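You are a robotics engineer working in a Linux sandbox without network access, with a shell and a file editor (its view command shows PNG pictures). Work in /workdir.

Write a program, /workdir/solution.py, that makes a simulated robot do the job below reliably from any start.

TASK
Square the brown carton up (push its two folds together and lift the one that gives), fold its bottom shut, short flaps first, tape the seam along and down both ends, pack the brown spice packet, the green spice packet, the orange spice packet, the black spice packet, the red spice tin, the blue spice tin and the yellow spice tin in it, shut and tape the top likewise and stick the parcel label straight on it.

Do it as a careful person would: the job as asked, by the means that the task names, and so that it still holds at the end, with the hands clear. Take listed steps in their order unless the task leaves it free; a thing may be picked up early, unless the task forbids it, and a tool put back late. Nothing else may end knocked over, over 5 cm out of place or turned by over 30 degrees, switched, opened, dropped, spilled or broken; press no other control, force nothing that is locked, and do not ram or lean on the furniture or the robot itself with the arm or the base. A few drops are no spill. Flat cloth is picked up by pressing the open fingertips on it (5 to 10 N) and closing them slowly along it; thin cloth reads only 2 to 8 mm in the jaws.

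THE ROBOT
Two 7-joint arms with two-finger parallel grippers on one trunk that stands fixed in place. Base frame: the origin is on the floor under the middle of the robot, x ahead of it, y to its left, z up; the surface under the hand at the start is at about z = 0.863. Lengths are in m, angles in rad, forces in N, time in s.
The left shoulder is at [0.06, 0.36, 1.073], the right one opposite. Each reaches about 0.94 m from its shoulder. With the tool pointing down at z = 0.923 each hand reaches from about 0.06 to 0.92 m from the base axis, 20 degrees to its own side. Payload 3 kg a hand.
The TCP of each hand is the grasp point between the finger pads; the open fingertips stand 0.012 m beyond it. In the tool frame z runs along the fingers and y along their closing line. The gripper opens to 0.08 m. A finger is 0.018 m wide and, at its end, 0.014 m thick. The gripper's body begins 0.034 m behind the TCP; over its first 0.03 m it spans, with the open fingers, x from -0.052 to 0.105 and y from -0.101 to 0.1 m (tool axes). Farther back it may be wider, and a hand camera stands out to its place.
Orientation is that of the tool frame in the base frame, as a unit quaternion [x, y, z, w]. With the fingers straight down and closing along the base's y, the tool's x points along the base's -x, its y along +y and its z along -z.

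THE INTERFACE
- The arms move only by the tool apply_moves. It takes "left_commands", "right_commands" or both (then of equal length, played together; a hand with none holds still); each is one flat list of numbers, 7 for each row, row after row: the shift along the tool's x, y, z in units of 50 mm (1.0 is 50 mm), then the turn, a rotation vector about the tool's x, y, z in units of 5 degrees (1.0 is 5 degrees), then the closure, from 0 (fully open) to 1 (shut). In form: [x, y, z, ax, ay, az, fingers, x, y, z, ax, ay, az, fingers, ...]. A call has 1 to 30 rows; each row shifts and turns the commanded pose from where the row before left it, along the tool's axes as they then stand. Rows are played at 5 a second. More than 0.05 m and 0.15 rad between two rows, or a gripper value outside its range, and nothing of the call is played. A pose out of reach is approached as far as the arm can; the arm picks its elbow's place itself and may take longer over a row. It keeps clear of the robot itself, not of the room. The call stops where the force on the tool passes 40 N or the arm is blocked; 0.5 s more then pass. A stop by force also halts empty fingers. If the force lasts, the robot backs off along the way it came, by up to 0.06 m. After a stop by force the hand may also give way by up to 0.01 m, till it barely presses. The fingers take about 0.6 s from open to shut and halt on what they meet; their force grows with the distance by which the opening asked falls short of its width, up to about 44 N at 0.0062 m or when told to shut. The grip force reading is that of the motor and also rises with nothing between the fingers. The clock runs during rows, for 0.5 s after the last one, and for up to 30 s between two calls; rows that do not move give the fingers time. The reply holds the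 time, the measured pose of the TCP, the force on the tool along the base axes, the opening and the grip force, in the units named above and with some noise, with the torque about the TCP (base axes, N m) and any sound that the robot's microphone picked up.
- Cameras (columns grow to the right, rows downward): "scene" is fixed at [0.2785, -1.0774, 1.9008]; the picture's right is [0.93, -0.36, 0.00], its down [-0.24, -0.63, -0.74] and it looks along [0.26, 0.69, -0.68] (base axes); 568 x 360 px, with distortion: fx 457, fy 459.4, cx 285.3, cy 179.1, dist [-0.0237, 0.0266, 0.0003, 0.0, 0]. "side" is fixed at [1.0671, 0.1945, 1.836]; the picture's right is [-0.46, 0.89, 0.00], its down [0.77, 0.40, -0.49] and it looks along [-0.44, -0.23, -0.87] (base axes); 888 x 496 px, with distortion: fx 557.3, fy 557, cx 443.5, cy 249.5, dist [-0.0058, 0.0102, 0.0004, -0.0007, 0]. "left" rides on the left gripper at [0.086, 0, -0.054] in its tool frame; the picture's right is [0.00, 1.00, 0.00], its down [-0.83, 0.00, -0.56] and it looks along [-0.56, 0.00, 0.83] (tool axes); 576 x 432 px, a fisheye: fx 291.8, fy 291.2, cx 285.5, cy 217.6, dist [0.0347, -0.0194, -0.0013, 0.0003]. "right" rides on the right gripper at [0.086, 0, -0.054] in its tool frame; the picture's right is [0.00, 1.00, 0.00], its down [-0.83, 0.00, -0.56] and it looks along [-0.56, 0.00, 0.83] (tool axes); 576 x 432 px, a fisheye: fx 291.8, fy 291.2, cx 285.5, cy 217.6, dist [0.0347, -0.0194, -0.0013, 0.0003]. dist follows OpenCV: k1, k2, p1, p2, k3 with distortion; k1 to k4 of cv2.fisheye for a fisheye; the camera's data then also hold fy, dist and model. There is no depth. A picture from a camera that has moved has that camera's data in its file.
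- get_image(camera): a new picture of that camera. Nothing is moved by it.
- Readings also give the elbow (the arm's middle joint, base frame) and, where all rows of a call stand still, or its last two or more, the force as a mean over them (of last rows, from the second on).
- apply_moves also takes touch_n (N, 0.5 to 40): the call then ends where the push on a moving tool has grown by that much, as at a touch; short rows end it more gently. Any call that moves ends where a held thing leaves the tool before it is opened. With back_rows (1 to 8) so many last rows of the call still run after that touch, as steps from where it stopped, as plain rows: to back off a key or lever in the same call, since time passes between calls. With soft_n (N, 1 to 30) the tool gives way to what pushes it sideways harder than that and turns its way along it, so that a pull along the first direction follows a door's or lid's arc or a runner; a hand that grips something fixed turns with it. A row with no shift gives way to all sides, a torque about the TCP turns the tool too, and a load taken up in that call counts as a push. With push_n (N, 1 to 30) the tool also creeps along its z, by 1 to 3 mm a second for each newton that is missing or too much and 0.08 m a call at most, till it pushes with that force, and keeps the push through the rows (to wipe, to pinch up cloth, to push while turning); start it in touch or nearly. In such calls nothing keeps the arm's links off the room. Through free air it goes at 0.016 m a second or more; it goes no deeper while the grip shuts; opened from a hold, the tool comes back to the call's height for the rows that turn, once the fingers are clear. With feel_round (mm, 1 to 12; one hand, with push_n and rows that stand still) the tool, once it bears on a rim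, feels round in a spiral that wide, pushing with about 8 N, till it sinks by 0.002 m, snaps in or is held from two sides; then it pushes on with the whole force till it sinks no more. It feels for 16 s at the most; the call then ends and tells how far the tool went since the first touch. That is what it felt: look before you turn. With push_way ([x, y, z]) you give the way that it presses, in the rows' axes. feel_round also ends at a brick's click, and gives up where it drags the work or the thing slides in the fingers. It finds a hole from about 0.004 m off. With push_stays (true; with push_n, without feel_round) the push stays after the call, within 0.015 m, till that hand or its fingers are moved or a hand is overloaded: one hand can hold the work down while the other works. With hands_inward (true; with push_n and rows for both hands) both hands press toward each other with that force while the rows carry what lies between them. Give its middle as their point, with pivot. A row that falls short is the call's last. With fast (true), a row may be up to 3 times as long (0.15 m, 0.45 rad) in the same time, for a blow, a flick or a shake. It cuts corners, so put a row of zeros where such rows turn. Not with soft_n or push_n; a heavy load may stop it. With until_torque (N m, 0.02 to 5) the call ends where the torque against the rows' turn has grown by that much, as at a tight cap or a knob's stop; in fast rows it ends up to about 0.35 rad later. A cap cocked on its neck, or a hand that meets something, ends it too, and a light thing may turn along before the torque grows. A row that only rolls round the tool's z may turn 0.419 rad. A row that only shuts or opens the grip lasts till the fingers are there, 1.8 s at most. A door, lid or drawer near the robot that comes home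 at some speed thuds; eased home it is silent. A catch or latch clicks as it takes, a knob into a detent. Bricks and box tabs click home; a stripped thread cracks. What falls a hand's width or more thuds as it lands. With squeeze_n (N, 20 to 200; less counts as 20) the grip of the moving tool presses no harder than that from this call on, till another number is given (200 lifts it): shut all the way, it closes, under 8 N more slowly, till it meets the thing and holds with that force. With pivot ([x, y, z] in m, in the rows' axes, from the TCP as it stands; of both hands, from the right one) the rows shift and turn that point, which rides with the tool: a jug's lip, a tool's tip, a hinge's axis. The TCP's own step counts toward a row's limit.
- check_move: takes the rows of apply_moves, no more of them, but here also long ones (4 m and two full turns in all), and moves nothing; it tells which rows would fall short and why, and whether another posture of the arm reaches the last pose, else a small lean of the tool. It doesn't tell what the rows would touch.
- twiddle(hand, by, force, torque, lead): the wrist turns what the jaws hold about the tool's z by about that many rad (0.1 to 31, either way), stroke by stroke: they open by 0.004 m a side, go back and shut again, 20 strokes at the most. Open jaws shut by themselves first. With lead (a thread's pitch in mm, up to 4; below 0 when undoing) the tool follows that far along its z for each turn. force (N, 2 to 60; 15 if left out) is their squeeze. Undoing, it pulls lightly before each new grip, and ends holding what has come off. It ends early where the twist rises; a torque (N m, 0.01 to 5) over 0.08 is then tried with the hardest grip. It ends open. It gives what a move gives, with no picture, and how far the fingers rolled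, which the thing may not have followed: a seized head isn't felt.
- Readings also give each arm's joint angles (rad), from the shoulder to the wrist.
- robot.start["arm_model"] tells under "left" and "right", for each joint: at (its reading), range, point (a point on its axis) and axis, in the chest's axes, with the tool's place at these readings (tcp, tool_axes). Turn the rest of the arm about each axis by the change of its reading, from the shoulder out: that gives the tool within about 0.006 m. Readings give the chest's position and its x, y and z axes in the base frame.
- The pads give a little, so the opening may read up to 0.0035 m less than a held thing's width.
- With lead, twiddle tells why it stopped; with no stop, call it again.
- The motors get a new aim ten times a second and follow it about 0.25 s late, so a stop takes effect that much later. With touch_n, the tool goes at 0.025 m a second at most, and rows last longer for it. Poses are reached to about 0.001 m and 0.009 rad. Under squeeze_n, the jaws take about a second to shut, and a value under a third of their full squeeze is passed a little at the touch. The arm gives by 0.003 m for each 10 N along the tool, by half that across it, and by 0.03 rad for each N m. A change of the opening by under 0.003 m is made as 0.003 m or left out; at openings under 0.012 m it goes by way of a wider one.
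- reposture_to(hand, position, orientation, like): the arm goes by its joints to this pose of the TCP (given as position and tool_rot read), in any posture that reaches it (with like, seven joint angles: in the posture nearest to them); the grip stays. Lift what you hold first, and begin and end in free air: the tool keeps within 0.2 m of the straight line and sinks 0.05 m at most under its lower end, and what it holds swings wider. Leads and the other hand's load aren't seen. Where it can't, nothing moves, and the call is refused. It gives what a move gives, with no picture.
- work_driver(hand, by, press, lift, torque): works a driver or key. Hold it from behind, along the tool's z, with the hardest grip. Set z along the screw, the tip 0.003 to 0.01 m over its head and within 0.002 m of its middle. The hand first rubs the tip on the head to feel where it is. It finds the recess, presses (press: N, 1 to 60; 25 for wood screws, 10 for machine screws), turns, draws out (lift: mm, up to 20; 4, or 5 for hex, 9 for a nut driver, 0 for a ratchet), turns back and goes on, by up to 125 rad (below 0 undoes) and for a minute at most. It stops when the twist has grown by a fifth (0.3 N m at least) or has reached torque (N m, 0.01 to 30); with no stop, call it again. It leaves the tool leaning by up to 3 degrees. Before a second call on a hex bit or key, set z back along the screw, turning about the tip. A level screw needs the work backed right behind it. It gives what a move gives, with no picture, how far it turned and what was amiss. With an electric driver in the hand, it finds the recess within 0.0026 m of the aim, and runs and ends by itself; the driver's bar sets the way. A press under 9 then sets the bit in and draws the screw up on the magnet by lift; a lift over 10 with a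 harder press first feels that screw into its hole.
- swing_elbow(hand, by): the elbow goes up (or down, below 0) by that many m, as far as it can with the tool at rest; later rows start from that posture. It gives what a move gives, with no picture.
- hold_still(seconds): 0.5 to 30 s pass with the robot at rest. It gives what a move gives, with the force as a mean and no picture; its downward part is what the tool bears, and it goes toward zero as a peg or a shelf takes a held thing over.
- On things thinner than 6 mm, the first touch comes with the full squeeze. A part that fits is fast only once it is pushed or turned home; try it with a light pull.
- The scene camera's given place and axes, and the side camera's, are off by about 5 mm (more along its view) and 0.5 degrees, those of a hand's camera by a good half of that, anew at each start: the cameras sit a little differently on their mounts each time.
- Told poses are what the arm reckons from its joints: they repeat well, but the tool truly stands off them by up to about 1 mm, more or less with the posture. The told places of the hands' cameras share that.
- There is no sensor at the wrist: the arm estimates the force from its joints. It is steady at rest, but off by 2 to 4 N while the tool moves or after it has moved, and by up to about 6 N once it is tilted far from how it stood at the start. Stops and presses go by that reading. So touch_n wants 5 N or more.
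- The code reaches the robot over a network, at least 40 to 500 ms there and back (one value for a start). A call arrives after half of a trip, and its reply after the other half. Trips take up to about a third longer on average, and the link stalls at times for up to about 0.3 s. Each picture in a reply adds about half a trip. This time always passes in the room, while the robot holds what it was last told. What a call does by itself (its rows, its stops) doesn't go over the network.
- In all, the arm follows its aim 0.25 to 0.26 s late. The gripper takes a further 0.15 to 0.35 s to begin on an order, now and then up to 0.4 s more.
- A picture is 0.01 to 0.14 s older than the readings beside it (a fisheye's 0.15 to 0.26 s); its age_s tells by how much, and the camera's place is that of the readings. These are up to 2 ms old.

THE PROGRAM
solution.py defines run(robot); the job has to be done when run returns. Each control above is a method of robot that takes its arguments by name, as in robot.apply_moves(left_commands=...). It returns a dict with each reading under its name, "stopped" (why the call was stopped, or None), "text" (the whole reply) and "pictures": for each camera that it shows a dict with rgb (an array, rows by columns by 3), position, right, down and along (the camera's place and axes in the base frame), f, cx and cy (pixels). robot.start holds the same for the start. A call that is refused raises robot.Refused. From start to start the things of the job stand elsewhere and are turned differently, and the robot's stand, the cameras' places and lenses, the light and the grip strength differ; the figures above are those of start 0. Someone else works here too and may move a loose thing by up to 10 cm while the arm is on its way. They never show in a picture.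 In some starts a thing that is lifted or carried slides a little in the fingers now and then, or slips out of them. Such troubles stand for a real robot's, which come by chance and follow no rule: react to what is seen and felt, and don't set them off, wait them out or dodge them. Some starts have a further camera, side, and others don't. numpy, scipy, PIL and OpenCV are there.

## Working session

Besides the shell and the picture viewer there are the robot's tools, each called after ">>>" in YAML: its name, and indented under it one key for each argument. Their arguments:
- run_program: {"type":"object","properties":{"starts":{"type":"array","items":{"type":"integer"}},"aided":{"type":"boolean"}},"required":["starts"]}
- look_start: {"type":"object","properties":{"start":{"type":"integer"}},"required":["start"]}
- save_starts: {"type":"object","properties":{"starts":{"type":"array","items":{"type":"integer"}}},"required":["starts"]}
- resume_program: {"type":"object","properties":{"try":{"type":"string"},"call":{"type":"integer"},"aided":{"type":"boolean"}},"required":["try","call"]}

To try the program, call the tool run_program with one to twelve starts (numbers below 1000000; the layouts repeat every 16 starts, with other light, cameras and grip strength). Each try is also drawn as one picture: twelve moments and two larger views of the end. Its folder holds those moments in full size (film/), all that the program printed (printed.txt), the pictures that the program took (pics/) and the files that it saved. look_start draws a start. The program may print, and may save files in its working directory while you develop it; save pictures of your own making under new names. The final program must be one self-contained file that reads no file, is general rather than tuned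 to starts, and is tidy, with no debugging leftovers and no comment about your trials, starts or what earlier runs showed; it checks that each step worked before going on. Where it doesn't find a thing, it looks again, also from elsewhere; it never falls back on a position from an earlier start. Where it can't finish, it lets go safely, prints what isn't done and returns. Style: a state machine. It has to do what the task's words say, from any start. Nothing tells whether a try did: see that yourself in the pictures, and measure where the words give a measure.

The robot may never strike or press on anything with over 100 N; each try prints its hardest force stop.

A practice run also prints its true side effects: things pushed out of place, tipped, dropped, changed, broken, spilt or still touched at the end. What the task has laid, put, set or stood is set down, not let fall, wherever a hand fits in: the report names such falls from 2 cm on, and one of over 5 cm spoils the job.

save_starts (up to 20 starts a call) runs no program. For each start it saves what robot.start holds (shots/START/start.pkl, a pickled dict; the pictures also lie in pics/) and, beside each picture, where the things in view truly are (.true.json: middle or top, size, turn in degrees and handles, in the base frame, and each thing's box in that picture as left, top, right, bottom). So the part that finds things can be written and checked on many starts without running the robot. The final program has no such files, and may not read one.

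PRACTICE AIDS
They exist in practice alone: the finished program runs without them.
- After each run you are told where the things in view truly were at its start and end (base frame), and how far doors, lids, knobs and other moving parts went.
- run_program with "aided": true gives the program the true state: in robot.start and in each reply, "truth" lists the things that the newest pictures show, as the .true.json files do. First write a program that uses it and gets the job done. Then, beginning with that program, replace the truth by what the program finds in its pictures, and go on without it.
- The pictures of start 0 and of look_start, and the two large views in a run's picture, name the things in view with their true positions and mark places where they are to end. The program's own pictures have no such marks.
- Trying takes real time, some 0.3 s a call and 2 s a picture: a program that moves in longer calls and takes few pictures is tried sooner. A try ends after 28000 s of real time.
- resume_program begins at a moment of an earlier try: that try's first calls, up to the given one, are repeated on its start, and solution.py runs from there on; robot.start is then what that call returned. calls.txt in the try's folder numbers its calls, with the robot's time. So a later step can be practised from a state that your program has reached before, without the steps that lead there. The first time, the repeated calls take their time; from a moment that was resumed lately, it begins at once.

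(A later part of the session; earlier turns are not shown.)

```bash
cd /workdir && cat dev/d_job.py | head -420
```

```text
# ---------------------------------------------------------------- poses of the hands at the carton

# The height of the upper long creases: bottom up on the open top flaps, and upright on the shut bottom.
CREASE = {"bottom": 0.187, "top": 0.103}


class Box:
    """The standing carton. Its seam runs along d, toward the left hand's end; s points to the left hand's side."""

    def __init__(self, pose, height):
        self.pose, self.height = np.array(pose, float), height
        self.d = turn(Z, pose[2]) @ X
        self.s = np.cross(self.d, Z)

    def at(self, along, across, up):
        """A point measured from the middle of the opening."""
        return placed((along, -across, self.height + up), self.pose)

    def stands_at(self, goal, slack=1.5):
        return math.dist(self.pose[:2], goal[:2]) < 0.01 * slack and abs(self.pose[2] - goal[2]) < 3 * slack

    def pinch(self, k, up):
        """Fingers astride the upper edge of a short flap. Each hand keeps to its own side, so that the arms don't meet."""
        return self.at(k * HALF_L, k * 0.02, FLAP - 0.004 + up), tool(-Z * cosd(10) - k * self.s * sind(10), k * self.s)

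    def short_flap(self, k, inside, up):
        """Open hand at one end, with its inner fingertip that far inside the wall and over the crease."""
        tilt = 0 if k > 0 else np.interp(up, [0.05, 0.1], [0, 14])
        R = tool(-Z * cosd(tilt) + k * self.d * sind(tilt), k * self.s)
        inward = R[:, 1] * np.sign(R[:, 1] @ (-k * self.d))
        return self.at(k * (HALF_L - inside), 0, up - 0.0035) - 0.047 * inward - 0.012 * R[:, 2], R, 0.08

    def long_flap(self, k, inside, up, along=0.0):
        """Open hand at one side, with both fingertips that far inside the wall and over the crease."""
        R = tool(-Z * cosd(30) - k * self.s * sind(30), k * self.s)
        return self.at(along, k * (HALF_W - inside), up) - R @ [-0.009, 0, 0.012], R, 0.08

    def corner(self, k, end, gap, up):
        """Open fingers astride an upright edge, that far from its two walls."""
        outward = unit(end * self.d + k * self.s)
        return self.at(end * 0.1215, k * HALF_W, up + 0.012) + (1.414 * gap - 0.031) * outward, tool(-Z, outward), 0.08

    def astride(self, up, opening):
        """One fingertip on each long flap, near the left hand's end of the seam."""
        R = tool(-Z * cosd(20) - self.d * sind(20), self.d)
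        return self.at(0.075, 0, up) - R @ [0.009, 0, 0.012], R, opening

    def roller(self, along, up, lean):
        """The hand that has the gun's roller there on the seam's line, with the handle leading by `lean`."""
        ex, ey = -Z * cosd(lean) - self.d * sind(lean), -self.d * cosd(lean) + Z * sind(lean)
        G = np.column_stack([ex, ey, np.cross(ex, ey)])
        return self.at(along, 0, up) + G @ (GUN_GRIP - ROLLER), G @ GUN_TOOL

    def gun_aside(self, along, height):
        """The hand on the right of the carton, that high over the table, with the gun on its edge and level."""
        return self.at(along, -0.27, height - self.height), self.roller(0, 0, 90)[1]

    def ends(self):
        """Places from which each hand's camera sees one end wall and the top."""
        return {h: (self.at(0.225 * k, 0.2 * k, 0.15), self.pose[2] + 35 + 90 * k, 45) for h, k in SIDE.items()}

    def tape_seen(self, near, far):
        """Every 2 cm up one end, along the seam and down the other: how much stronger or glossier the colour is there than beside it."""
        def gain(view, along, up):
            across = np.array([[self.at(along, s, up) for s in row] for row in ((-0.012, -0.004, 0.004, 0.012), (-0.05, -0.04, 0.04, 0.05))])
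            on, beside = view.sample(view.saturation + np.log(view.value + 0.02) / 2, across).mean(1)
            return np.nan_to_num(on - beside)
        return ([gain(far, -0.1235, up) for up in (-0.03, -0.012)] + [gain(near, 0.1235, up) for up in (-0.012, -0.03)]
                + [max(gain(view, along, 0.003) for view in (far, near)) for along in np.linspace(-0.11, 0.11, 12)])

    def flank(self, k, gap, height, roll, tilt):
        """Open fingertips against a long wall, at that height over the table."""
        R = tool(-k * self.s, turn(self.s, roll) @ -Z) @ turn(Y, tilt)
        return self.at(0, k * (0.089 + gap + 0.009 * abs(sind(tilt))), height - self.height) - 0.012 * R[:, 2], R, 0.08

    def inside(self, lane, along, height):
        """The hand within the carton, in one of the two lanes that its camera leaves it. Leaning gets it farther along."""
        tilt = np.interp(along, [0.016, 0.028], [0, 15])
        return self.at(along, lane * 0.027, height - self.height), tool(-Z * cosd(tilt) + self.d * sind(tilt), -lane * self.s)


def camera_pose(eye, yaw, pitch):
    """The hand's pose for a camera at `eye` whose clear view is centred that far from straight down."""
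    R = down(yaw, pitch - 20)
    return eye - R @ [0.086, 0, -0.054], R


def pinching(tip, way, pitch):
    """A hand whose fingertips meet there, one over the other, pointing along `way` and down."""
    R = tool(way * cosd(pitch) - Z * sind(pitch), np.cross(way, Z))
    return tip - 0.012 * R[:, 2], R


# ---------------------------------------------------------------- the job

# Places of the cameras, each as (eye, yaw, pitch).
LOOKOUTS = [
    {"left": ((0.40, 0.24, 1.33), 0, 3), "right": ((0.40, -0.28, 1.33), 0, 3)},
    {"left": ((0.62, 0.20, 1.29), 0, 22), "right": ((0.58, -0.40, 1.29), 0, 16)},
    {"left": ((0.55, 0.36, 1.29), -100, 11), "right": ((0.55, -0.42, 1.29), 100, 11)},
    {"left": ((0.72, 0.42, 1.25), -60, 12), "right": ((0.50, -0.58, 1.27), 20, 20)},
]
BESIDE = {"left": ((0.53, 0.31, 1.33), -90, 42), "right": ((0.53, -0.31, 1.33), 90, 42)}
SEEN = 0.14
# The tape gun is heavy, so it travels low, by way of this place over the bare table.
GATE = np.array([0.5, -0.32, TABLE + 0.125])
# The places in each lane in turn: the end that an item goes to, and how far from the middle its inner side is pushed.
SLOTS = {1: [(-1, 0.07), (1, 0.073), (1, 0.029)], -1: [(-1, 0.066), (1, 0.066)]}


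class Job:
    """Each state does one step, checks it and names the next. A state that meets trouble is begun again."""

    def __init__(self, robot):
        self.robot, self.arms, self.room = robot, Arms(robot), Room()
        self.mounts, self.views = dict.fromkeys(HANDS, np.zeros(6)), []
        self.path = self.tube = self.box = self.gun_home = self.put_back = None
        self.side, self.packed, self.lifted, self.attempt = "bottom", [], set(), 0
        self.slots = {lane: list(slots) for lane, slots in SLOTS.items()}

    def run(self, state="survey"):
        visits = collections.Counter()
        while state != "done":
            step = state, self.side, len(self.packed)
            visits[step] += 1
            if self.attempt > 7 or visits[step] > 30:
                print(f"Not done: the step '{state}' ({self.side}, {len(self.packed)} items packed) and all that follows it.")
                return
            try:
                state, self.attempt = getattr(self, state)(), 0
            except (Trouble, self.robot.Refused) as trouble:
                print(f"{state}: {trouble}")
                self.attempt += 1
                self.let_go()

    def let_go(self):
        """Sets down what the hands hold, and draws them clear."""
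        arms = self.arms

        def back_off(hand):
            p, R = arms.aim[hand]
            back = p - 0.04 * R[:, 2]
            arms.move(**{hand: [(None, None, min(arms.opening(hand) + 0.015, 0.08))] * 3 + [(back,)]}, speed=0.06)

        def rise(hand):
            p, R = arms.aim[hand]
            arms.move(**{hand: [(reachable(hand, np.array([*p[:2], max(p[2], TABLE + 0.28)]), R),)]})

        def attempt(action, *hands):
            arms.aim = {h: arms.pose(h) for h in HANDS}
            with contextlib.suppress(Trouble, self.robot.Refused):
                action(*hands)

        for action in (self.put_back, self.put_back, arms.lower):
            if arms.loaded:
                attempt(action)
        arms.loaded = ()
        for action, hand in itertools.product((back_off, rise), HANDS):
            attempt(action, hand)

    def both(self, path, **options):
        return self.arms.move(**{h: path(k) for h, k in SIDE.items()}, **options)

    # ------------------------------------------------------------ looking

    def view(self, hand):
        picture = self.robot.get_image(camera=hand)["pictures"][hand]
        return View(picture, hand, self.arms.opening(hand), self.mounts[hand])

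    def look(self, places):
        self.arms.travel(**{h: [(*camera_pose(*place), 0.08)] for h, place in places.items()})
        views = [self.view(h) for h in places]
        for h in places:
            self.arms.unwind(h)
        return views

    def find(self, views, names):
        """Notes where these things are, and returns those that the views don't show."""
        missing = []
        for name in names:
            forms = [name, *FALLEN.get(name, ())] if name in self.lifted else [name]
            pose, score, form = max(((*search(views, SHAPES[form], YAWS[name], self.room.region(name)), form) for form in forms), key=lambda fit: fit[1])
            if score > SEEN * (1 if name in ITEMS else 1.3):
                self.room.at[name], self.room.form[name] = pose, form
            else:
                missing.append(name)
        return missing

    def find_again(self, hand, names):
        views = []
        for places in LOOKOUTS:
            views += self.look({hand: places[hand]})
            if len(views) > 1 and not (names := self.find(views, names)):
                return
        raise Trouble("can't find: " + ", ".join(names))

    def confirm(self, hand, name, within, least=1.7 * SEEN):
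        """Measures a thing anew from where the hand is."""
        pose, score = refine([self.view(hand)], SHAPES[self.room.form[name]], self.room.at[name])
        if score < least or math.dist(pose[:2], self.room.at[name][:2]) > within:
            raise Trouble(f"not where it was: {name}")
        return pose

    def find_carton(self, shapes, near, first=BESIDE):
        """The pose of the carton and the key of the shape that fits it best."""
        self.views = views = []
        for places in (first, LOOKOUTS[0]):
            views += self.look(places)
            fits = [(*refine(views, shape, np.array(near, float), 0.03), key) for key, shape in shapes.items()]
            if max(fit[1] for fit in fits) < 2 * SEEN:
                where = np.linalg.norm(AREA[..., :2] - near[:2], axis=-1) < 0.2
                fits += [(*search(views, shape, near[2] + np.arange(-81, 91, 9), where), key) for key, shape in shapes.items()]
            pose, score, key = max(fits, key=lambda fit: fit[1])
            if score > 1.5 * SEEN:
                return pose, key
        raise Trouble("can't find the carton")

    def find_box(self, *angles, first=BESIDE):
        """Measures the standing carton anew, and returns the one of these angles that its long flaps are nearest to."""
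        height = CREASE[self.side]
        pose, angle = self.find_carton({angle: standing(height, angle) for angle in angles}, np.array([*self.box.pose, 0]), first)
        self.box, self.room.at["open"] = Box(pose[:3], height), pose[:3]
        return angle

    def survey(self):
        room, views = self.room, []
        for places in LOOKOUTS:
            views += self.look(places)
            if len(views) < 6:
                continue
            self.mounts = find_mounts(views)
            room.edges = near, left = table_edges(views)
            missing = self.find(views, ("flat", *FIXED, *ITEMS))
            if not missing:
                room.at["flat"], self.gun_home = slotted_end(views, room.at["flat"]), room.at["gun"]
                room.edges = near, min(left, max(room.at[name][1] for name in ITEMS) + 0.1)
                return "clear"
        raise Trouble("can't find: " + ", ".join(missing))

    # ------------------------------------------------------------ handling items

    def above(self, p, R, height):
        return reachable("left", np.array([*p[:2], TABLE + height]), R), R

    def pick(self, name, for_packing):
        """Takes an item up with the left hand, and returns the grasp."""
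        arms, room = self.arms, self.room
        p, R, opening = room.grasp(name, room.at[name], for_packing)
        arms.travel(left=[(*self.above(p - 0.1 * R[:, 2], R, 0.25), opening), (p - 0.08 * R[:, 2],)])
        pose = self.confirm("left", name, 0.015)
        twist = turn(Z, 0 if name in TINS else wrap(pose[2] - room.at[name][2], 0, 180))
        p, R = twist @ (p - [*room.at[name][:2], 0]) + [*pose[:2], 0], twist @ R
        room.at[name] = np.array([*pose[:2], room.at[name][2] + heading(twist @ X)])
        arms.aim["left"] = arms.pose("left")
        arms.move(left=[(p - 0.07 * R[:, 2], R), (p - 0.04 * R[:, 2],)])
        if arms.move(left=[(p,)], touch_n=8):
            raise Trouble(f"the hand met something on its way to the {name} item")
        self.confirm("left", name, 0.015, 0.7 * SEEN)  # The hand's shadow lies on it.
        arms.shut("left", newtons=20)
        arms.check_grip("left", 0.03)
        self.lifted.add(name)
        arms.loaded, self.put_back = ("left",), functools.partial(self.set_down, p, R, opening)
        arms.move(left=[(p - 0.08 * R[:, 2],)], speed=0.08)
        return p, R, opening

    def set_down(self, p, R, opening):
        """Carries the held item to that pose of the hand."""
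        arms, (start, held) = self.arms, self.arms.aim["left"]
        arms.check_grip("left", 0.03)
        height, hover = 0.25 if "open" in self.room.at else 0.105, p - 0.08 * R[:, 2]
        arms.travel(left=[self.above(start, held, height), self.above(hover, held, height), self.above(hover, R, height), (hover,), (p - 0.03 * R[:, 2],)])
        arms.move(left=[(p + 0.001 * Z,)], touch_n=8)
        arms.loaded = ()
        arms.move(left=[(None, None, opening)] * 4 + [(hover,), self.above(hover, R, 0.25)])

    def park(self, name, path=None):
        """Sets an item, or the neighbour that keeps the hand from it, out of the way."""
        room = self.room
        name = room.first_to_shift(name)
        grasp = room.grasp(name, room.at[name], False)
        if grasp is None or room.parking(name, grasp, path) is None:
            return self.drag(name)
        grasp = self.pick(name, False)
        pose, p, R = room.parking(name, grasp, path) or (room.at[name], *grasp[:2])
        self.set_down(p, R, grasp[2])
        room.at[name] = pose

    def drag(self, name):
        """Draws an item under the fingertips to where it can be grasped."""
        arms, plan = self.arms, self.room.dragging(name)
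        if plan is None:
            raise Trouble(f"there is no room to shift the {name} item")
        p, R, shift = plan
        arms.travel(left=[(*self.above(p - 0.1 * R[:, 2], R, 0.25), 0.0), (p - 0.08 * R[:, 2],), (p - 0.02 * R[:, 2] + 0.008 * Z,)])
        arms.trim("left")
        if arms.move(left=[(p + 0.008 * Z,), (p - 0.008 * Z,)], speed=0.015, touch_n=5):
            p = arms.aim["left"][0]
            arms.move(left=[(), (), (p + shift,)], speed=0.03, push_n=7, push_way=(R.T @ -Z).tolist())
        arms.move(left=[(arms.aim["left"][0] + 0.02 * Z - 0.04 * R[:, 2],)])
        arms.move(left=[self.above(*arms.aim["left"], 0.25)])
        self.find_again("left", [name])

    # ------------------------------------------------------------ from the flat carton to the standing one

    def clear(self):
        """Shifts one item that is in the way of the work, or that could not be packed from where it lies."""
        room = self.room
        if self.attempt:
            self.find_again("left", ITEMS)
        self.path = room.slide_path()
        if self.path is None:
            raise Trouble("there is no room to square the carton")
        for name in ITEMS:
            alone = {**dict.fromkeys(ITEMS), "flat": None, "open": PACK_AT}
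            if room.leeway(rim(name, room.at[name]), self.path) < (0.008 if len(self.path) > 1 else 0) or not room.grasp(name, room.at[name], True, **alone):
                self.park(name, self.path)
                return "clear"
        return "slide" if len(self.path) > 1 else "square"

    def find_flat(self):
        self.room.at["flat"] = self.find_carton({0: SHAPES["flat"]}, self.room.at["flat"])[0]
        return self.room.at["flat"]

    def slide(self):
        """Draws the flat carton along its path under two fingertips. Small circles on the way let it turn with them."""
        arms, start = self.arms, self.room.at["flat"]
        if math.dist(self.find_flat()[:2], start[:2]) > 0.008:
            return "clear"
        yaw = wrap(self.path[:, 2].mean() + 90, 70, 180) - self.path[:, 2].mean()
        poses = np.vstack([self.path[0], *(np.linspace(a, b, 2 + int(max(abs(b - a) / [0.007, 0.007, 1])))[1:] for a, b in zip(self.path, self.path[1:]))])
        circles = [min(0.007, 0.002 * i, 0.002 * (len(poses) - 1 - i)) * turn(Z, 72 * i) @ X for i in range(len(poses))]
        steps = [(placed((0, 0, 0.0255), pose) + circle, down(pose[2] + yaw)) for pose, circle in zip(poses, circles)]
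        arms.travel(right=[(steps[0][0] + 0.15 * Z, steps[0][1], 0.08), (steps[0][0] + 0.02 * Z,)])
        if not arms.move(right=[(steps[0][0] - 0.012 * Z,)], touch_n=6):
            raise Trouble("the hand did not meet the flat carton")
        level = (arms.aim["right"][0][2] - steps[0][0][2]) * Z
        arms.move(right=[()] * 3 + [(p + level, R) for p, R in steps[1:]] + [()] * 2, speed=0.1, push_n=10)
        arms.move(right=[(arms.aim["right"][0] + 0.15 * Z,)])
        self.room.at["flat"] = self.path[-1]
        self.find_flat()
        return "clear"

    def square(self):
        """Pushes the two folds together and lifts the one that gives, then bends the creases so that it stays open."""
        arms, flat = self.arms, self.find_flat()
        if not self.room.ready(flat):
            return "clear"
        e = turn(Z, flat[2]) @ X
        middle, across = placed((-0.0045, 0, 0), flat), np.cross(Z, e)

        def folds(angle, bite, up=0.0):
            """The hands at the folds for that angle of the walls. Late on, the left fold is lifted to leave its hand room."""
            lift, lean, early = (np.interp(angle, (2, 47, 62, 80, 100, 128), values) for values in
                                 ((0, 0.003, 0.018, 0.05, 0.082, 0.118), (0, 0, 12, 21, 33, 52), (1, 1, 0.5, 0, 0, 0)))
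            rock = math.degrees(math.asin(lift / 0.2395))
            left = (0.0375 - 0.2395 * cosd(rock) - 0.012 * cosd(lean) + bite) * e
            left[2] = max(lift + 0.0035 - 0.012 * sind(lean), 0.0135 + min(lift, 0.0015) + 0.009 * sind(lean))
            right = (0.0495 + 0.171 * cosd(angle - rock) - 0.0054 * early - bite) * e
            right[2] = 0.0015 + 0.171 * sind(angle - rock) + 0.008 * early
            return {"left": (middle + left + up * Z, turn(across, -lean) @ tool(-Z, -e), 0.05),
                    "right": (middle + right + up * Z, turn(across, -6 * early) @ tool(-Z, e), 0.05)}

        arms.travel(**{h: [folds(2, -0.012, up)[h] for up in (0.18, 0.05)] for h in HANDS})
        arms.trim(*HANDS)
        if arms.sweep(folds, [(2, -0.012, 0.05), (2, -0.012, 0)], touch_n=10):
            raise Trouble("a hand met something beside the carton")
        arms.sweep(folds, [(2, -0.012)] + [(2, 0.007)] * 4, speed=0.02)
        squeeze = (arms.force("right") - arms.force("left")) @ e / 2
        if squeeze < 4:
            raise Trouble("the hands are not at the folds")
        bite = 0.007 + (min(25 + 3 * self.attempt, 31) - squeeze) / 2000
        arms.sweep(folds, [(2, 0.007), (2, bite), (2, bite), (5, bite)], speed=0.008)
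        arms.sweep(folds, [(5, bite), (9, bite), (14, 0.85 * bite), (21, 0.6 * bite), (28, 0.35 * bite), (47, 0.001)], speed=0.025)
        arms.sweep(folds, [(47, 0.001), (62, 0), (80, 0), (100, 0), (128, 0)], speed=0.04)
        arms.wait(5)
        arms.sweep(folds, [(128, 0), (100, 0), (84, 0)], speed=0.04)
        (left, _), (right, _) = arms.aim["left"], arms.aim["right"]
        arms.move(right=[(right + 0.03 * e + 0.02 * Z,), (right + 0.03 * e + 0.1 * Z,)], left=[(left - 0.015 * e,), (left - 0.05 * e + 0.02 * Z,)], speed=0.05)
        arms.move(left=[(left - 0.06 * e + 0.22 * Z,)])
        if self.find_tube([*(middle - 0.082 * e)[:2], flat[2]]) < 30:
            raise Trouble("the carton did not open")
        del self.room.at["flat"]
        return "stand"

    def find_tube(self, near):
        """Measures the lying carton anew, and returns the angle of its narrow walls."""
        self.tube, angle = self.find_carton({angle: lying_tube(angle) for angle in (2, *range(35, 100, 7))}, np.array(near))
        return angle

    def stand(self):
        """Takes the lying carton by its two short bottom flaps and stands it on its top."""
        arms, angle = self.arms, self.find_tube(self.tube)
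        e = turn(Z, self.tube[2]) @ X
        bottom, middle = np.cross(e, Z), placed((0, 0, 0.089), self.tube)
        R = tool(-bottom - Z, Z)

        def flap(k, angle, back=0.0, up=0.0):
            return middle - k * 0.1215 * e + 0.12 * (e * cosd(angle) + Z * sind(angle)) + (up - 0.0855) * Z + (0.1255 + back) * bottom, R

        def carrying(t, gap):
            Q = turn(Z, t * wrap(STAND_AT[2] - 180 - self.tube[2])) @ turn(e, -90 * t)
            centre = middle + t * (np.array([*STAND_AT[:2], 0]) - middle)
            centre[2] = TABLE + 0.1355 * sind(90 * t) + 0.089 * cosd(90 * t) + gap
            return {h: (centre + Q @ (flap(k, 90)[0] - middle), Q @ R) for h, k in SIDE.items()}

        arms.travel(**{h: [(flap(k, angle, 0.02, 0.24)[0] - k * 0.05 * e, tool(-Z, -bottom), 0.08), flap(k, angle, 0.04, 0.1), flap(k, angle, 0.035, 0.02)] for h, k in SIDE.items()})
        arms.trim(*HANDS)
        self.both(lambda k: [flap(k, angle), (None, None, 0.02), (*flap(k, 90), 0.008)], speed=0.05)
        arms.shut(*HANDS)
        if min(arms.opening(h) for h in HANDS) < 0.0015:
            raise Trouble("a flap is not in the fingers")
        arms.loaded, self.put_back = HANDS, arms.lower
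        arms.sweep(carrying, [(0, 0), (0, 0.045), (0.7, 0.045), (1, 0.025)], speed=0.08, spin=0.4)
        arms.sweep(carrying, [(1, 0.025), (1, 0.002)], speed=0.03)
        arms.loaded = ()
        self.both(lambda k: [(None, None, 0.06)] * 3)
        arms.move(**{h: [(arms.aim[h][0] + [0, 0, 0.045],), (arms.aim[h][0] + [-0.04, 0.03 * k, 0.08], tool(-Z, X))] for h, k in SIDE.items()})
        self.box = Box(STAND_AT, CREASE["bottom"])
```

```bash
cd /workdir && sed -n 420,836p dev/d_job.py
```

```text
        self.box = Box(STAND_AT, CREASE["bottom"])
        self.find_box(0)
        return "place"

    def place(self):
        """Carries the open carton by its short flaps to where the next work is done."""
        arms, packing = self.arms, self.side == "top" and len(self.packed) < len(ITEMS)
        goal = PACK_AT if packing else SHUT_AT
        if self.attempt or self.packed:
            self.find_box(0)
        box = self.box
        p, R = box.pinch(1, 0.035)
        arms.travel(left=[(p + 0.04 * box.d, R, 0.07), (p,)], right=[(*box.pinch(-1, 0.035), 0.07), ()])
        arms.trim(*HANDS)
        if self.both(lambda k: [box.pinch(k, -0.015)], touch_n=8):
            raise Trouble("a finger came down on a flap")
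        arms.shut(*HANDS)
        ways = [Box(pose, box.height) for pose in np.linspace(box.pose, goal, 8)]
        self.both(lambda k: [way.pinch(k, -0.007) for way in ways] + [ways[-1].pinch(k, -0.0155)], speed=0.08, spin=0.5)
        self.both(lambda k: [(None, None, 0.06)] * 3 + [(*ways[-1].pinch(k, 0.035), 0.08)])
        self.box = ways[-1]
        self.find_box(0)
        if not self.box.stands_at(goal, 1):
            raise Trouble("the carton did not stay where it was put")
        return "pack" if packing else "fold"

    # ------------------------------------------------------------ shutting and taping

    def fold(self):
        """Folds the short flaps in, then holds them down with one hand while the first long flap goes over them."""
        arms = self.arms
        if self.attempt:
            self.find_box(0, 20, 35, 50)
        box = self.box

        def short(inside, up):
            return {h: box.short_flap(k, inside, up) for h, k in SIDE.items()}

        def between(up):
            return box.at(0, 0.045, up + 0.012), tool(-Z, box.s)

        def pushing(hand, angle):
            """The fingertips begin on the flap's edge, so that they press the carton down rather than over."""
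            r, lap = np.interp(angle, [0, 35, 60, 90], [0.082, 0.082, 0.07, 0.052]), np.interp(angle, [35, 60], [0.009, 0])
            off = 0.002 + 0.018 * max(0, sind(angle - 60))
            return box.long_flap(SIDE[hand], r * sind(angle) - off * cosd(angle) + lap * cosd(30), r * cosd(angle) + off * sind(angle) + lap * sind(30))

        def swing(hand):
            arms.move(**{hand: [pushing(hand, 1)]}, speed=0.03)
            arms.sweep(lambda angle: {hand: pushing(hand, angle)}, [1, 35, 60, 93], speed=0.04)

        arms.travel(**{h: [step] for h, step in short(-0.02, 0.1).items()})
        arms.trim(*HANDS)
        arms.sweep(short, [(-0.02, 0.1), (-0.02, 0.05), (0.024, 0.05), (0.024, -0.014)], speed=0.06)
        arms.wait(4)
        arms.sweep(short, [(0.024, -0.014), (0.024, 0.04), (0.01, 0.11)], speed=0.08)
        arms.move(left=[between(0.11), between(0.05)], right=[box.long_flap(-1, -0.03, 0.12), box.long_flap(-1, 0.006, 0.1)])
        arms.move(left=[between(-0.012)], speed=0.05)
        swing("right")
        arms.move(left=[between(0.1), box.long_flap(1, 0.006, 0.115), box.long_flap(1, 0.006, 0.1)])
        swing("left")
        arms.wait(2)
        self.both(lambda k: [box.long_flap(k, inside, up) for inside, up in ((0.04, 0.035), (-0.02, 0.07), (-0.05, 0.12))], speed=0.08)
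        if self.find_box(0, 20, 35, 50) < 30:
            raise Trouble("the flaps did not stay folded")
        return "tape"

    def tape(self):
        if self.attempt:
            self.find_box(50, 90)
        self.bring_gun(self.room.gun_stand(self.gun_home), self.room.can_take_gun)
        if not self.box.stands_at(SHUT_AT):
            self.push_back()
        if not (self.attempt and self.taped()):
            self.hold_flaps()
            self.take_gun()
            self.lay_tape()
            self.return_gun()
            if not self.taped():
                raise Trouble("the tape has gaps")
        return "flip" if self.side == "bottom" else "label"

    def push_back(self):
        """Slides the shut carton back to its working place by two opposite corners."""
        self.find_box(50, 90)
        arms, start = self.arms, self.box
        end = 1 if start.pose[2] < SHUT_AT[2] else -1

        def holding(t, gap, up):
            box = Box(start.pose + t * (SHUT_AT - start.pose), start.height)
            return {h: box.corner(k, k * end, gap, up) for h, k in SIDE.items()}

        arms.travel(**{h: [step] for h, step in holding(0, 0.01, 0.1).items()})
        arms.trim(*HANDS)
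        if arms.sweep(holding, [(0, 0.01, 0.1), (0, 0.01, 0.005), (0, 0.01, -0.018)], touch_n=15):
            raise Trouble("a finger came down on the carton")
        arms.sweep(holding, [(0, 0.01, -0.018), (0, 0.001, -0.018), (1, 0.001, -0.018), (1, 0.01, -0.018), (1, 0.01, 0.1)], speed=0.05, spin=0.3)
        self.box = Box(SHUT_AT, start.height)
        self.find_box(50, 90)
        if not self.box.stands_at(SHUT_AT):
            raise Trouble("the carton is not at its working place")

    def taped(self):
        return self.find_box(50, 90, first=self.box.ends()) == 90 and min(self.box.tape_seen(*self.views[:2])) > 0.06

    def gun_grasp(self, back=0.0):
        pose = self.room.at["gun"]
        return placed(GUN_GRIP - back * X, pose), turn(Z, pose[2]) @ GUN_TOOL

    def bring_gun(self, goal, fits=lambda pose: True):
        """Sees to it that the tape gun lies near that pose, the right way up."""
        for _ in range(6):
            self.find_again("right", ["gun"])
            pose, upright = self.room.at["gun"], self.room.form["gun"] == "gun"
            wanted = goal if upright else gun_in_the_open(180 * round(pose[2] / 180))
            if math.dist(pose[:2], wanted[:2]) > 0.025 or abs(wrap(pose[2] - wanted[2])) > 12 or (upright and not fits(pose)):
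                self.slide_gun(wanted)
            elif upright:
                return
            else:
                self.turn_gun_over()
        raise Trouble("can't get the tape gun to its place")

    def grip_handle(self, p, R, newtons):
        arms = self.arms
        arms.travel(right=[(reachable("right", np.array([*p[:2], TABLE + 0.3]), R), R, 0.05), (p + 0.1 * Z,), (p + 0.04 * Z,)])
        arms.trim("right")
        if arms.move(right=[(p,)], touch_n=8):
            raise Trouble("the hand met something on its way to the tape gun")
        arms.shut("right", newtons=newtons)
        arms.check_grip("right", 0.015)

    def slide_gun(self, goal):
        """Shifts the gun by the top of its handle, with the hand's body high enough to pass over the label's feeder."""
        steps = self.room.gun_slide(goal)
        self.grip_handle(*steps[0], 200)
        self.arms.move(right=steps, speed=0.04, spin=0.3)
        self.arms.move(right=[(None, None, 0.05)] * 3 + [(steps[-1][0] + 0.2 * Z,)])

    def turn_gun_over(self):
        """Lets the gun hang from the end of its handle, and lays it down to the other side."""
        arms, pose = self.arms, self.room.at["gun"]
        p, (x, y, _) = placed((-0.047, 0, 0.022), pose), gun_in_the_open(0)

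        def hanging(ahead, height, pitch):
            return {"right": (np.array([x - 0.047 + ahead, y, TABLE + height]), down(0, pitch))}

        self.grip_handle(p, down(pose[2] + 180), 20)
        arms.move(right=[(p + 0.31 * Z,)], speed=0.08)
        arms.travel(right=[hanging(0.3, 0.33, 0)["right"]], speed=0.12, spin=0.5)
        arms.sweep(hanging, [(0.3, 0.33, 0), (0.28, 0.32, 40), (0.21, 0.28, 40), (0.13, 0.23, 30), (0.05, 0.14, 15), (0.01, 0.06, 0), (0, 0.031, 0)], speed=0.06, spin=0.4)
        arms.move(right=[(None, None, 0.05)] * 3 + [hanging(0, 0.25, 0)["right"]])

    def hold_flaps(self):
        arms, box = self.arms, self.box
        arms.travel(left=[box.astride(0.1, 0.075)])
        arms.move(left=[box.astride(*key) for key in ((0.05, 0.075), (0.035, 0.055), (0.02, 0.04), (-0.002, 0.04))], speed=0.05)
        arms.press("left", -Z, 14)

    def take_gun(self):
        """Grips the handle with one finger up against the roll, which braces the gun in the jaws."""
        arms, (p, R) = self.arms, self.gun_grasp(0.015)
        arms.travel(right=[(p + 0.3 * Z, R, 0.05), (p + 0.15 * Z,)])
        self.room.at["gun"] = self.confirm("right", "gun", 0.02)
        p, R = self.gun_grasp(0.015)
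        arms.move(right=[(p + 0.06 * Z, R)])
        arms.trim("right")
        self.confirm("right", "gun", 0.008)
        if arms.move(right=[(p,)], touch_n=8):
            raise Trouble("the hand met something on its way to the tape gun")
        p, R = self.gun_grasp(-0.005)
        arms.move(right=[(None, None, 0.028)] * 3 + [(p,), (), ()], speed=0.02)
        arms.shut("right")
        if not 0.018 < arms.opening("right") < 0.025:
            raise Trouble("the tape gun is not in the fingers")
        arms.loaded, self.put_back = ("right",), self.return_gun
        self.lifted.add("gun")
        arms.move(right=[(p + 0.03 * Z,), (p + 0.1 * Z,)], speed=0.1)

    def lay_tape(self):
        """Up one end, along the seam and down the other end, while the left hand holds the flaps."""
        arms, box = self.arms, self.box

        def roll(keys, **options):
            arms.sweep(lambda along, up, lean: {"right": box.roller(along, up, lean)}, keys, **options)

        arms.travel(right=[(GATE,), box.gun_aside(0.03, 0.22), box.roller(-0.2, 0.15, 45)])
        roll([(-0.2, 0.15, 45), (-0.16, 0.06, -5), (-0.15, -0.06, -5)])
        arms.trim("right")
        arms.heard, firm = "", np.interp(arms.last["right_grip_force"], [22, 34], [0, 0.006])
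        for n, wall in enumerate(-0.12 - firm + np.array([0, 0.004, 0.008])):
            dabs = [(along, up, -5) for up in np.linspace(-0.058, -0.006, 6) for along in (-0.128, wall, wall)]
            roll([(-0.15, 0.005, -5)] * (n > 0) + [(-0.15, -0.06, -5), *dabs, (-0.127, 0.008, -5)], speed=0.05)
            if "rip" in arms.heard:
                break
        up = 0.018
        roll([(-0.127, 0.008, -5), (-0.127, up, 0)] + [(-0.113, up, 22)] * 4)
        free, push = arms.force("right")[2], 0
        while push < 6.5:
            up -= min(8 - push, 6) * 0.00022
            if up < 0.003:
                raise Trouble("the roller does not bear on the carton")
            roll([(-0.113, up, 22)] * 3)
            push = arms.force("right")[2] - free
        roll([(-0.113, up, 22), (-0.045, up, 22)], speed=0.05)
        arms.move(left=[box.astride(0.03, 0.04), *(box.long_flap(1, 0.04, *key) for key in ((0.045, 0.07), (0.03, 0.03), (0.014, 0.03)))], speed=0.1)
        arms.raise_elbow("left")
        arms.press("left", -Z, 18)
        roll([(-0.045, up, 22), (-0.045, up - 0.002, 40), (-0.045, up - 0.006, 56)])
        roll([(-0.045, up - 0.006, 56), (0.112, up - 0.006, 56)], speed=0.05)
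        roll([(0.112, up - 0.006, 56), (0.122, up - 0.002, 56), (0.13, 0.014, 56), (0.142, 0.01, 56), (0.143, -0.008, 56)], speed=0.04)
        wall = 0.127 + firm / 4
        roll([(0.143, -0.008, 56), (wall, -0.006, 56), (wall, -0.006, 56), (wall, -0.06, 56)], speed=0.04)
        roll([(wall, -0.06, 56), (0.15, -0.06, 56), (0.16, 0.06, 56)], speed=0.1)
        arms.move(left=[box.long_flap(1, 0.04, 0.04, 0.03), box.long_flap(1, -0.08, 0.12, 0.03)])
        arms.travel(right=[box.roller(0.15, 0.08, 70), box.gun_aside(0.08, 0.22 + box.height / 3)])

    def return_gun(self):
        arms, (p, R) = self.arms, self.gun_grasp()
        arms.check_grip("right", 0.015)
        start = arms.aim["right"][0]
        if start[1] > -0.2:
            arms.move(right=[(start + 0.08 * Z,)], speed=0.08)
            arms.unwind("right")
            arms.travel(right=[self.box.gun_aside(0.05, 0.35)])
        arms.travel(right=[(GATE + 0.05 * Z, R), (p + 0.1 * Z,), (p + 0.06 * Z,)])
        arms.trim("right")
        arms.move(right=[(p + 0.001 * Z,)], touch_n=12)
        arms.loaded = ()
        arms.move(right=[(None, None, 0.04)] * 3 + [self.gun_grasp(0.012), (p + 0.1 * Z,), (p + 0.3 * Z,)])

    def flip(self):
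        """Turns the carton over between the fingertips, which hold it only while they stand nearly square on its walls."""
        if self.attempt:
            self.find_box(90 if self.side == "bottom" else 0)
        if self.side == "top":
            return "place"
        arms, start = self.arms, self.box

        def holding(gap, height, roll, tilt):
            box = Box(start.pose - 0.015 * start.s * roll / 180, start.height)
            return {h: box.flank(k, gap, height, roll, tilt) for h, k in SIDE.items()}

        arms.travel(**{h: [step] for h, step in holding(0.07, 0.27, 0, 90).items()})
        arms.sweep(holding, [(0.07, 0.27, 0, 90), (0.05, 0.18, 0, 35), (0.015, 0.137, 0, 14)])
        arms.trim(*HANDS)
        arms.sweep(holding, [(0.015, 0.137, 0, 14), (0.005, 0.127, 0, 14), (-0.004, 0.127, 0, 14)], speed=0.03)
        if (arms.force("left") - arms.force("right")) @ start.s < 8:
            raise Trouble("the hands do not bear on the carton")
        arms.loaded, self.put_back = HANDS, arms.lower
        arms.sweep(holding, [(-0.004, 0.127, 0, 14), (-0.004, 0.19, 0, 0)], speed=0.06, spin=0.4)
        arms.sweep(holding, [(-0.004, 0.19, 0, 0), (-0.004, 0.19, 180, 0)], spin=0.5)
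        self.side = "top"
        arms.sweep(holding, [(-0.004, 0.19, 180, 0), (-0.004, 0.1, 180, -14), (-0.004, 0.078, 180, -14)], speed=0.06, spin=0.4)
        arms.sweep(holding, [(-0.004, 0.078, 180, -14), (-0.004, 0.063, 180, -14)], speed=0.02)
        arms.loaded = ()
        arms.sweep(holding, [(-0.004, 0.063, 180, -14), (0.008, 0.066, 180, -14), (0.03, 0.11, 180, -22), (0.07, 0.2, 180, -30), (0.09, 0.28, 160, -70)], speed=0.1)
        self.find_box(0)
        return "place"

    # ------------------------------------------------------------ packing

    def pack(self):
        """Brings the next item into the middle of a lane: packets into the left one, tins into the right one."""
        if len(self.packed) == len(ITEMS):
            return "place"
        arms, room, name = self.arms, self.room, ITEMS[len(self.packed)]
        lane = -1 if name in TINS else 1
        stray = self.fallen_in(name, lane) if self.attempt and name in self.lifted else None
        if self.attempt:
            self.find_box(0)
        if stray is not None:
            along = np.clip((stray - self.box.pose)[:2] @ self.box.d[:2], -0.016, 0.016)
            arms.travel(left=[self.box.inside(lane, along, 0.25)])
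            if (height := self.reach_in(lane, along)) < 0.045:
                arms.shut("left", newtons=20)
            arms.move(left=[self.box.inside(lane, along, height + 0.01)], speed=0.03)
            return self.stow(name, lane, along, height + 0.01, 0.03 < arms.opening("left") < 0.055)
        if self.attempt or not self.packed:
            self.find_again("left", ITEMS[len(self.packed):])
        if not room.grasp(name, room.at[name], True):
            self.park(name)
            return "pack"
        p, R, _ = self.pick(name, True)
        pose, score = refine([self.view("right")], standing(CREASE["top"], 0), self.box.pose)
        if score < 1.5 * SEEN:
            raise Trouble("the carton is not where it was")
        self.box, room.at["open"] = Box(pose, CREASE["top"]), pose
        arms.move(left=[self.above(p, R, 0.25)])
        for lane in (lane, -lane):
            along = -0.016 if lane > 0 and not self.slots[lane] else 0
            arms.travel(left=[self.box.inside(lane, along, 0.25)])
            height = self.reach_in(lane, along)
            arms.check_grip("left", 0.03)
            if height < 0.085:
                return self.stow(name, lane, along, height, height < 0.056)
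            arms.move(left=[self.box.inside(lane, along, 0.25)])
        raise Trouble(f"there is no room in the carton for the {name} item")

    def fallen_in(self, name, lane):
        """The pose of an item that has gone from the table and shows in the carton."""
        box, [(colour, corners)] = self.box, SHAPES[name]
        if search(self.look(LOOKOUTS[0]) + self.look(LOOKOUTS[1]), SHAPES[name], YAWS[name], self.room.region(name))[1] > 1.5 * SEEN:
            return None
        views = [view for along in (0.07, -0.07) for view in self.look({"left": (box.at(along, 0.045, 0.23), box.pose[2] + 90, 0)})]
        for view in views:
            view.learn("not card", placed(lattice(-0.06, 0.06, -0.08, 0.08, 0.008, 0.008, 0.01), box.pose)[None])
        along, across = (abs((AREA - box.at(0, 0, 0)) @ box.d), (AREA - box.at(0, 0, 0)) @ box.s)
        inside = (along < 0.1) & (abs(across) < 0.07)
        searches = [("not card", 0.006, inside & (along < 0.04) & (lane * across > -0.01)), (colour, 0.006, inside), (colour, 0.045, inside)]
        pose, score = max((search(views, [(look, corners + layer * Z)], YAWS[name], where) for look, layer, where in searches), key=lambda fit: fit[1])
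        return pose if score > 1.3 * SEEN else None

    def reach_in(self, lane, along):
        """Lowers the left hand into the carton, and returns the height that it gets down to."""
        self.arms.trim("left")
        self.arms.move(left=[self.box.inside(lane, along, 0.17)])
        self.arms.move(left=[self.box.inside(lane, along, 0.041)], touch_n=8)
        return self.arms.aim["left"][0][2] - TABLE

    def stow(self, name, lane, along, height, on_floor):
        """Sets the item down. One that is to go to an end must lie on the short flap there, or it would catch on its edge."""
        arms, box = self.arms, self.box
        end, inner = self.slots[lane][0] if on_floor and self.slots[lane] else (0, 0)
        p, R = box.inside(lane, {1: 0.028, 0: along, -1: -0.019}[end], height)
        arms.move(left=[(p, R)], speed=0.04, spin=0.3)
        arms.loaded = ()
        self.packed.append(name)
        del self.room.at[name]
        arms.move(left=[(None, None, min(arms.opening("left") + 0.011, 0.08))] * 4 + [(p - 0.03 * R[:, 2],)], speed=0.05)
        if end and self.push(lane, end, inner):
            self.slots[lane].pop(0)
        arms.move(left=[(*box.inside(lane, 0, height + 0.04), 0.04), box.inside(lane, 0, 0.25)], speed=0.1)
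        return "pack"

    def push(self, lane, end, inner):
        """Pushes an item to an end with the back of a finger, bit by bit in case the finger rides up on it."""
        arms, box, behind = self.arms, self.box, {1: -0.016, -1: 0.028}[end]
        arms.move(left=[(None, None, 0.0)] * 2 + [box.inside(lane, behind, 0.07)], speed=0.06, spin=0.4)
        if arms.move(left=[box.inside(lane, behind, 0.043)], touch_n=8):
            return False
        free = arms.force("left")[2]
        for reach in np.arange(inner - 0.014, end * behind + 0.008, -0.008)[::-1]:
            along = min(reach, 0.016)
            arms.move(left=[(*box.inside(lane, end * along, 0.041), 2 * (reach - along))] * 2, speed=0.04, spin=0.4)
            if arms.force("left")[2] - free > 6:
                return False
        return True

    # ------------------------------------------------------------ the label

    def label(self):
        """Peels the label off by its overhanging end, and lays it lengthwise on the top, far end first."""
        arms, room = self.arms, self.room
        if self.attempt:
            self.find_box(90)
            self.find_again("right", ["feeder"])
        p, R = camera_pose(placed((-0.18, 0, 0.33), room.at["feeder"]), room.at["feeder"][2], 32)
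        arms.travel(left=[camera_pose(*BESIDE["left"])], right=[(reachable("right", p, R), R, 0.08)])
        box, feeder = self.box, self.confirm("right", "feeder", 0.02)
        way = turn(Z, feeder[2]) @ X

        def peeling(ahead, up, pitch, opening):
            return *pinching(placed((ahead - 0.044, 0, 0.075 + up), feeder), way, pitch), opening

        arms.travel(right=[peeling(-0.02, 0.2, 55, 0.04), peeling(-0.02, 0.04, 55, 0.04)])
        arms.trim("right")
        arms.move(right=[peeling(-0.02, 0, 52, 0.04), peeling(0, 0, 49, 0.04), (), ()], speed=0.04, spin=0.3)
        arms.move(right=[peeling(0, 0, 49, 0.02)] * 3 + [peeling(0.002, 0.01, 49, 0.02), peeling(0.006, 0.02, 49, 0.02)], speed=0.03)
        arms.shut("right")
        with contextlib.suppress(Slipped):  # The label is too thin for the jaws to tell.
            arms.move(right=[peeling(0.006, 0.12, 49, 0)], speed=0.04)
        arms.move(right=[peeling(0, 0.2, 49, 0)], speed=0.04)
        view = self.view("right")
        if np.nanmean(view.sample(view.likeness("dark"), placed(lattice(0, 0.05, -0.03, 0.03, 0.075, 0.075, 0.01), feeder)[None])) < 0.5:
            raise Trouble("the label has stayed on its feeder")
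        far, way = box.at(-0.052, -0.04, 0.002), -box.d

        def laying(back, up, pitch):
            return {"right": pinching(far - back * way + up * Z, way, pitch)}

        arms.travel(right=[laying(0.059, 0.15, 45)["right"]], speed=0.15)
        arms.trim("right")
        arms.sweep(laying, [(0.059, 0.15, 45), (0.059, 0.083, 45), (0.078, 0.06, 45), (0.087, 0.042, 45), (0.0915, 0.028, 48), (0.092, 0.024, 50)], speed=0.03)
        arms.move(right=[(None, None, 0.014)] * 4)
        arms.sweep(laying, [(0.092, 0.024, 50), (0.12, 0.03, 50), (0.13, 0.08, 60)], speed=0.03)
        self.find_label()
        return "smooth"

    def find_label(self):
        self.find_box(90)
        pose, score = refine(self.views, SHAPES["label"], np.array([*self.box.at(0.005, -0.04, 0)[:2], self.box.pose[2]]), 0.02)
        if score < 2 * SEEN:
            raise Trouble("the label is not on the carton")
        return pose

    def smooth(self):
        """Presses the label down from end to end, and sees that it lies straight."""
        arms, box = self.arms, self.box
        arms.travel(right=[(box.at(-0.04, -0.04, 0.1), tool(-Z, box.d), 0.03)])
        for along in (-0.04, -0.01, 0.02, 0.05):
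            arms.move(right=[(arms.aim["right"][0] + 0.012 * Z,), (box.at(along, -0.04, 0.028),)])
            if not arms.move(right=[(box.at(along, -0.04, 0.002),)], speed=0.012, touch_n=9):
                raise Trouble("the hand did not meet the carton")
        arms.move(right=[(arms.aim["right"][0] + 0.15 * Z,)])
        if abs(self.find_label()[2] - self.box.pose[2]) > 8:
            print("Not done: the label is not straight.")
        return "tidy"

    def tidy(self):
        """Slides the tape gun back to its own place, if it had to be shifted."""
        self.bring_gun(self.gun_home)
        return "done"


def run(robot):
    Job(robot).run()
```

```bash
cd /workdir && cat dev/z_dev.py; cat dev/sm.sh dev/lc.sh dev/res.py dev/mk.sh dev/ed.py
```

```text
# ---------------- dev harness ----------------
import pickle, json, time, os
STD=('t:','stops so far','left_','right_','chest','left joints allow','right joints allow')
def f3(v,n=3): return '('+','.join('%.*f'%(n,x) for x in v)+')'
LOGF=open('log.txt','w'); JF=open('readings.txt','w')
def log(*a,**k): print(*a,file=LOGF,flush=True)
class Log:
    def __init__(s,robot):
        s._r=robot; s.start=robot.start; s.Refused=robot.Refused; s.n=0; s.truth={}; s.take(robot.start); s.quiet=False; s.abort=True; s.shots=[]; s.tag=''; s.op={}
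    def take(s,r):
        s.now=r.get('truth',[]) or []
        for t in s.now: s.truth[t['name']]=t
    def brief(s):
        o=[]
        for t in s.now:
            n=t['name'].replace('brown carton','').strip()
            if 'now' in t: o.append('%s=%.1f'%(''.join(w[0] for w in n.split()),t['now']))
            elif n=='': o.append('C%s y%.0f t%.0f'%(f3(t['centre']),t['yaw'],t['tilt']))
        return ' '.join(sorted(o))
    def __getattr__(s,name):
        fn=getattr(s._r,name)
        def call(**kw):
            s.n+=1
            try: r=fn(**kw)
            except s._r.Refused as e:
                log('#%d %s REFUSED %s'%(s.n,name,e)); raise
            if 'truth' in r: s.take(r)
            extra=[l for l in r['text'].split('\n') if not l.startswith(STD) and l!='taken' and l!=r.get('stopped')]
            if name=='get_image':
                s.shots.append(dict(tag=s.tag,opening=s.op.get(kw['camera']),hand=kw['camera'],pic={k:v for k,v in r['pictures'][kw['camera']].items() if k!='rgb'},truth=r.get('truth'),n=s.n)); pickle.dump(s.shots,open('shots.pkl','wb'))
                if not s.quiet: log('#%d img %s %s'%(s.n,kw['camera'],s.brief()))
                return r
            hs=[h for h in HANDS if h+'_commands' in kw or kw.get('hand')==h] or list(HANDS)
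            o='#%d %s t%.0f'%(s.n,'' if name=='apply_moves' else name,r.get('t',0))
            if 'left_position' in r:
                s.op={h:r[h+'_opening'] for h in HANDS}; s.J={h:r[h+'_joint angles'] for h in HANDS}
                print(json.dumps(dict(n=s.n,tag=s.tag,**{k:np.asarray(v).tolist() for k,v in r.items() if k.startswith(('left_','right_'))})),file=JF,flush=True)
                for h in hs: o+=' %s%s F%s o%.4f'%(h[0].upper(),f3(r[h+'_position'],4),f3(r[h+'_ft_force'],1),r[h+'_opening'])
            if name=='reposture_to': o+=' J'+f3(s.J[kw['hand']],2)
            if not s.quiet or r.get('stopped'): log(o,s.brief(),'STOP:'+str(r['stopped'])[:110] if r.get('stopped') else '',' | '.join(extra)[:400],flush=True)
            if s.abort and r.get('stopped') and 'touch_n' not in kw:
                s._r.get_image(camera='scene'); raise RuntimeError('stop')
            return r
        return call

def joints(A): log('   J',A.last['left_joint angles'],A.last['right_joint angles'])
def dump(r):
    for t in r.now:
        if 'spice' not in t['name']: log('  ',{k:v for k,v in t.items() if k not in('box','moves','shut_open','size','handles','axis')})
STATES='survey clear slide square stand place fold tape flip pack label smooth tidy'.split()
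class Halt(Exception): pass
_refine=refine
def dev(robot,saved=None,until=None,hook=None):
    r=Log(robot); r.abort=False
    if saved: r.n=saved['n']; r.start=r.hold_still(seconds=0.5)
    j=Job(r); dumps=[]; state='survey'
    if saved:
        j.room.at,j.room.edges=saved['at'],saved['edges']; j.room.form={**{k:k for k in SHAPES},**saved.get('form',{})}; j.__dict__.update(saved['job']); state=saved['state']
        j.box=Box(*saved['box']) if saved['box'] else None
        if not saved.get('off'): j.arms.aim,j.arms.told_opening=saved['aim'],saved['told']
    def wrapstate(name,fn):
        def call():
            r.tag=name; log('== %s (%s, try %d) @%d'%(name,j.side,j.attempt,r.n))
            dumps.append(pickle.loads(pickle.dumps(dict(n=r.n,state=name,at=j.room.at,form=j.room.form,edges=j.room.edges,box=j.box and (j.box.pose,j.box.height),aim=j.arms.aim,told=j.arms.told_opening,job={k:v for k,v in j.__dict__.items() if k not in('robot','arms','room','box','views') and not callable(v) and k!='put_back'}))))
            pickle.dump(dumps,open('states.pkl','wb'))
            if until and (name==until or name+j.side==until): raise Halt
            try: return fn()
            except (Trouble,robot.Refused) as e: log('!! %s: %s'%(name,e)); r.get_image(camera='scene'); raise
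        return call
    for name in STATES:
        if hasattr(j,name): setattr(j,name,wrapstate(name,getattr(j,name)))
    fd=j.find
    def find(views,names):
        m=fd(views,names); log('.. found',*['%s%s'%(j.room.form[n],f3(j.room.at[n])) for n in names if n not in m and (n in j.lifted or len(names)==1)],'missing' if m else '',*m); return m
    j.find=find
    fc=j.find_carton
    def find_carton(shapes,near,*a):
        pose,key=fc(shapes,near,*a); T={t['name']:t for t in r.now}; o=''
        if 'brown carton' in T:
            c=T['brown carton']; C=np.array(c['centre']); w=T.get('brown carton back wall'); e=turn(Z,c['yaw'])@X
            if 'flat' in j.room.at: C=C+0.0855*e
            elif c["tilt"]>60: C=C+0.0872*np.cross(e,Z)*np.sign(np.cross(e,Z)[:2]@(pose[:2]-C[:2]))
            o='err(%.0f,%.0f,%.1f)'%(*((pose[:2]-C[:2])*1e3),wrap(pose[2]-c['yaw'],0,180))
        log('-- carton %s key %s %s'%(f3(pose),key,o)); return pose,key
    j.find_carton=find_carton
    cf=j.confirm
    def confirm(hand,name,*within):
        old=j.room.at[name].copy()
        def refine(*a):
            p,s=_refine(*a); log('.. %s moved %s score %.2f'%(name,f3((p-old)*[1e3,1e3,1],0),s)); return p,s
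        globals()['refine']=refine
        try: return cf(hand,name,*within)
        finally: globals()['refine']=_refine
    j.confirm=confirm
    ts=Box.tape_seen
    def tape_seen(b,*v):
        g=ts(b,*v); log('-- tape',' '.join('%d'%(100*x) for x in g)); return g
    Box.tape_seen=tape_seen
    if hook: hook(j,r)
    try: j.run(state)
    except (Halt,SystemExit): pass
    log('== end @%d'%r.n)
    return j,r
#!/bin/bash
# summary of runs: states, troubles, vision errors
for d in /workdir/runs/${1:-$(basename $(/workdir/dev/last.sh) | cut -c1-3)}*; do echo "# $(basename $d)"; grep -E '^(==|!!|--)' $d/log.txt | sed 's/ (\(bottom\|top\), try 0)//; s/^== //; s/-- carton ([^)]*) key/c/' | tr '\n' ';' | cut -c1-${W:-1500}; echo; tail -n 3 $d/printed.txt | cut -c1-300; done
#!/bin/bash
# compact log: lc.sh RUN FROM TO
d=$(ls -d /workdir/runs/$1* | head -1)
awk -v a=${2:-0} -v b=${3:-99999} '/^#/{n=substr($1,2)+0} n>=a&&n<=b&&!/ img /' $d/log.txt | sed 's/ [a-z]*=[-0-9.]*//g; s/ t90//; s/hand out of reach, approached as far as the arm can//; s/(the readings are from after the stop); the commanded pose is now the measured one//; s/\([0-9]\.[0-9]\{3\}\)[0-9]\([,)]\)/\1\2/g; s/  */ /g' | { [ -n "$C" ] && cat || sed 's/C([^)]*) y[-0-9]*//'; } | cut -c1-${W:-230}
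#!/usr/bin/env python3
"""res.py RUN CALL [state]: prints a line SAVED=... for the state that began at that call"""
import sys,pickle,base64,glob,os
d=glob.glob('/workdir/runs/%s*'%sys.argv[1])[0]
S=[s for s in pickle.load(open(d+'/states.pkl','rb')) if s['n']==int(sys.argv[2])][-1]
if len(sys.argv)>3: S['state']=sys.argv[3]
S['off']=int(os.environ.get('OFF',0)); S['n']+=S['off']
print('import base64\nSAVED=pickle.loads(base64.b64decode(%r))'%base64.b64encode(pickle.dumps(S)).decode())
#!/bin/bash
# build dev solution: parts + harness + experiment from stdin
cd /workdir; cat dev/[a-y]_*.py dev/z_dev.py - > solution.py; python3 -m py_compile solution.py
def sub(path,old,new):
    s=open(path).read(); assert s.count(old)==1,(s.count(old),old); open(path,'w').write(s.replace(old,new))
def between(path,a,b,new):
    s=open(path).read(); assert s.count(a)==1,(s.count(a),a); i=s.index(a); j=s.index(b,i) if b else len(s); open(path,'w').write(s[:i]+new+s[j:])
J='/workdir/dev/d_job.py'; C='/workdir/dev/c_room.py'; A='/workdir/dev/a_motion.py'; B='/workdir/dev/b_sight.py'; ZD='/workdir/dev/z_dev.py'
```

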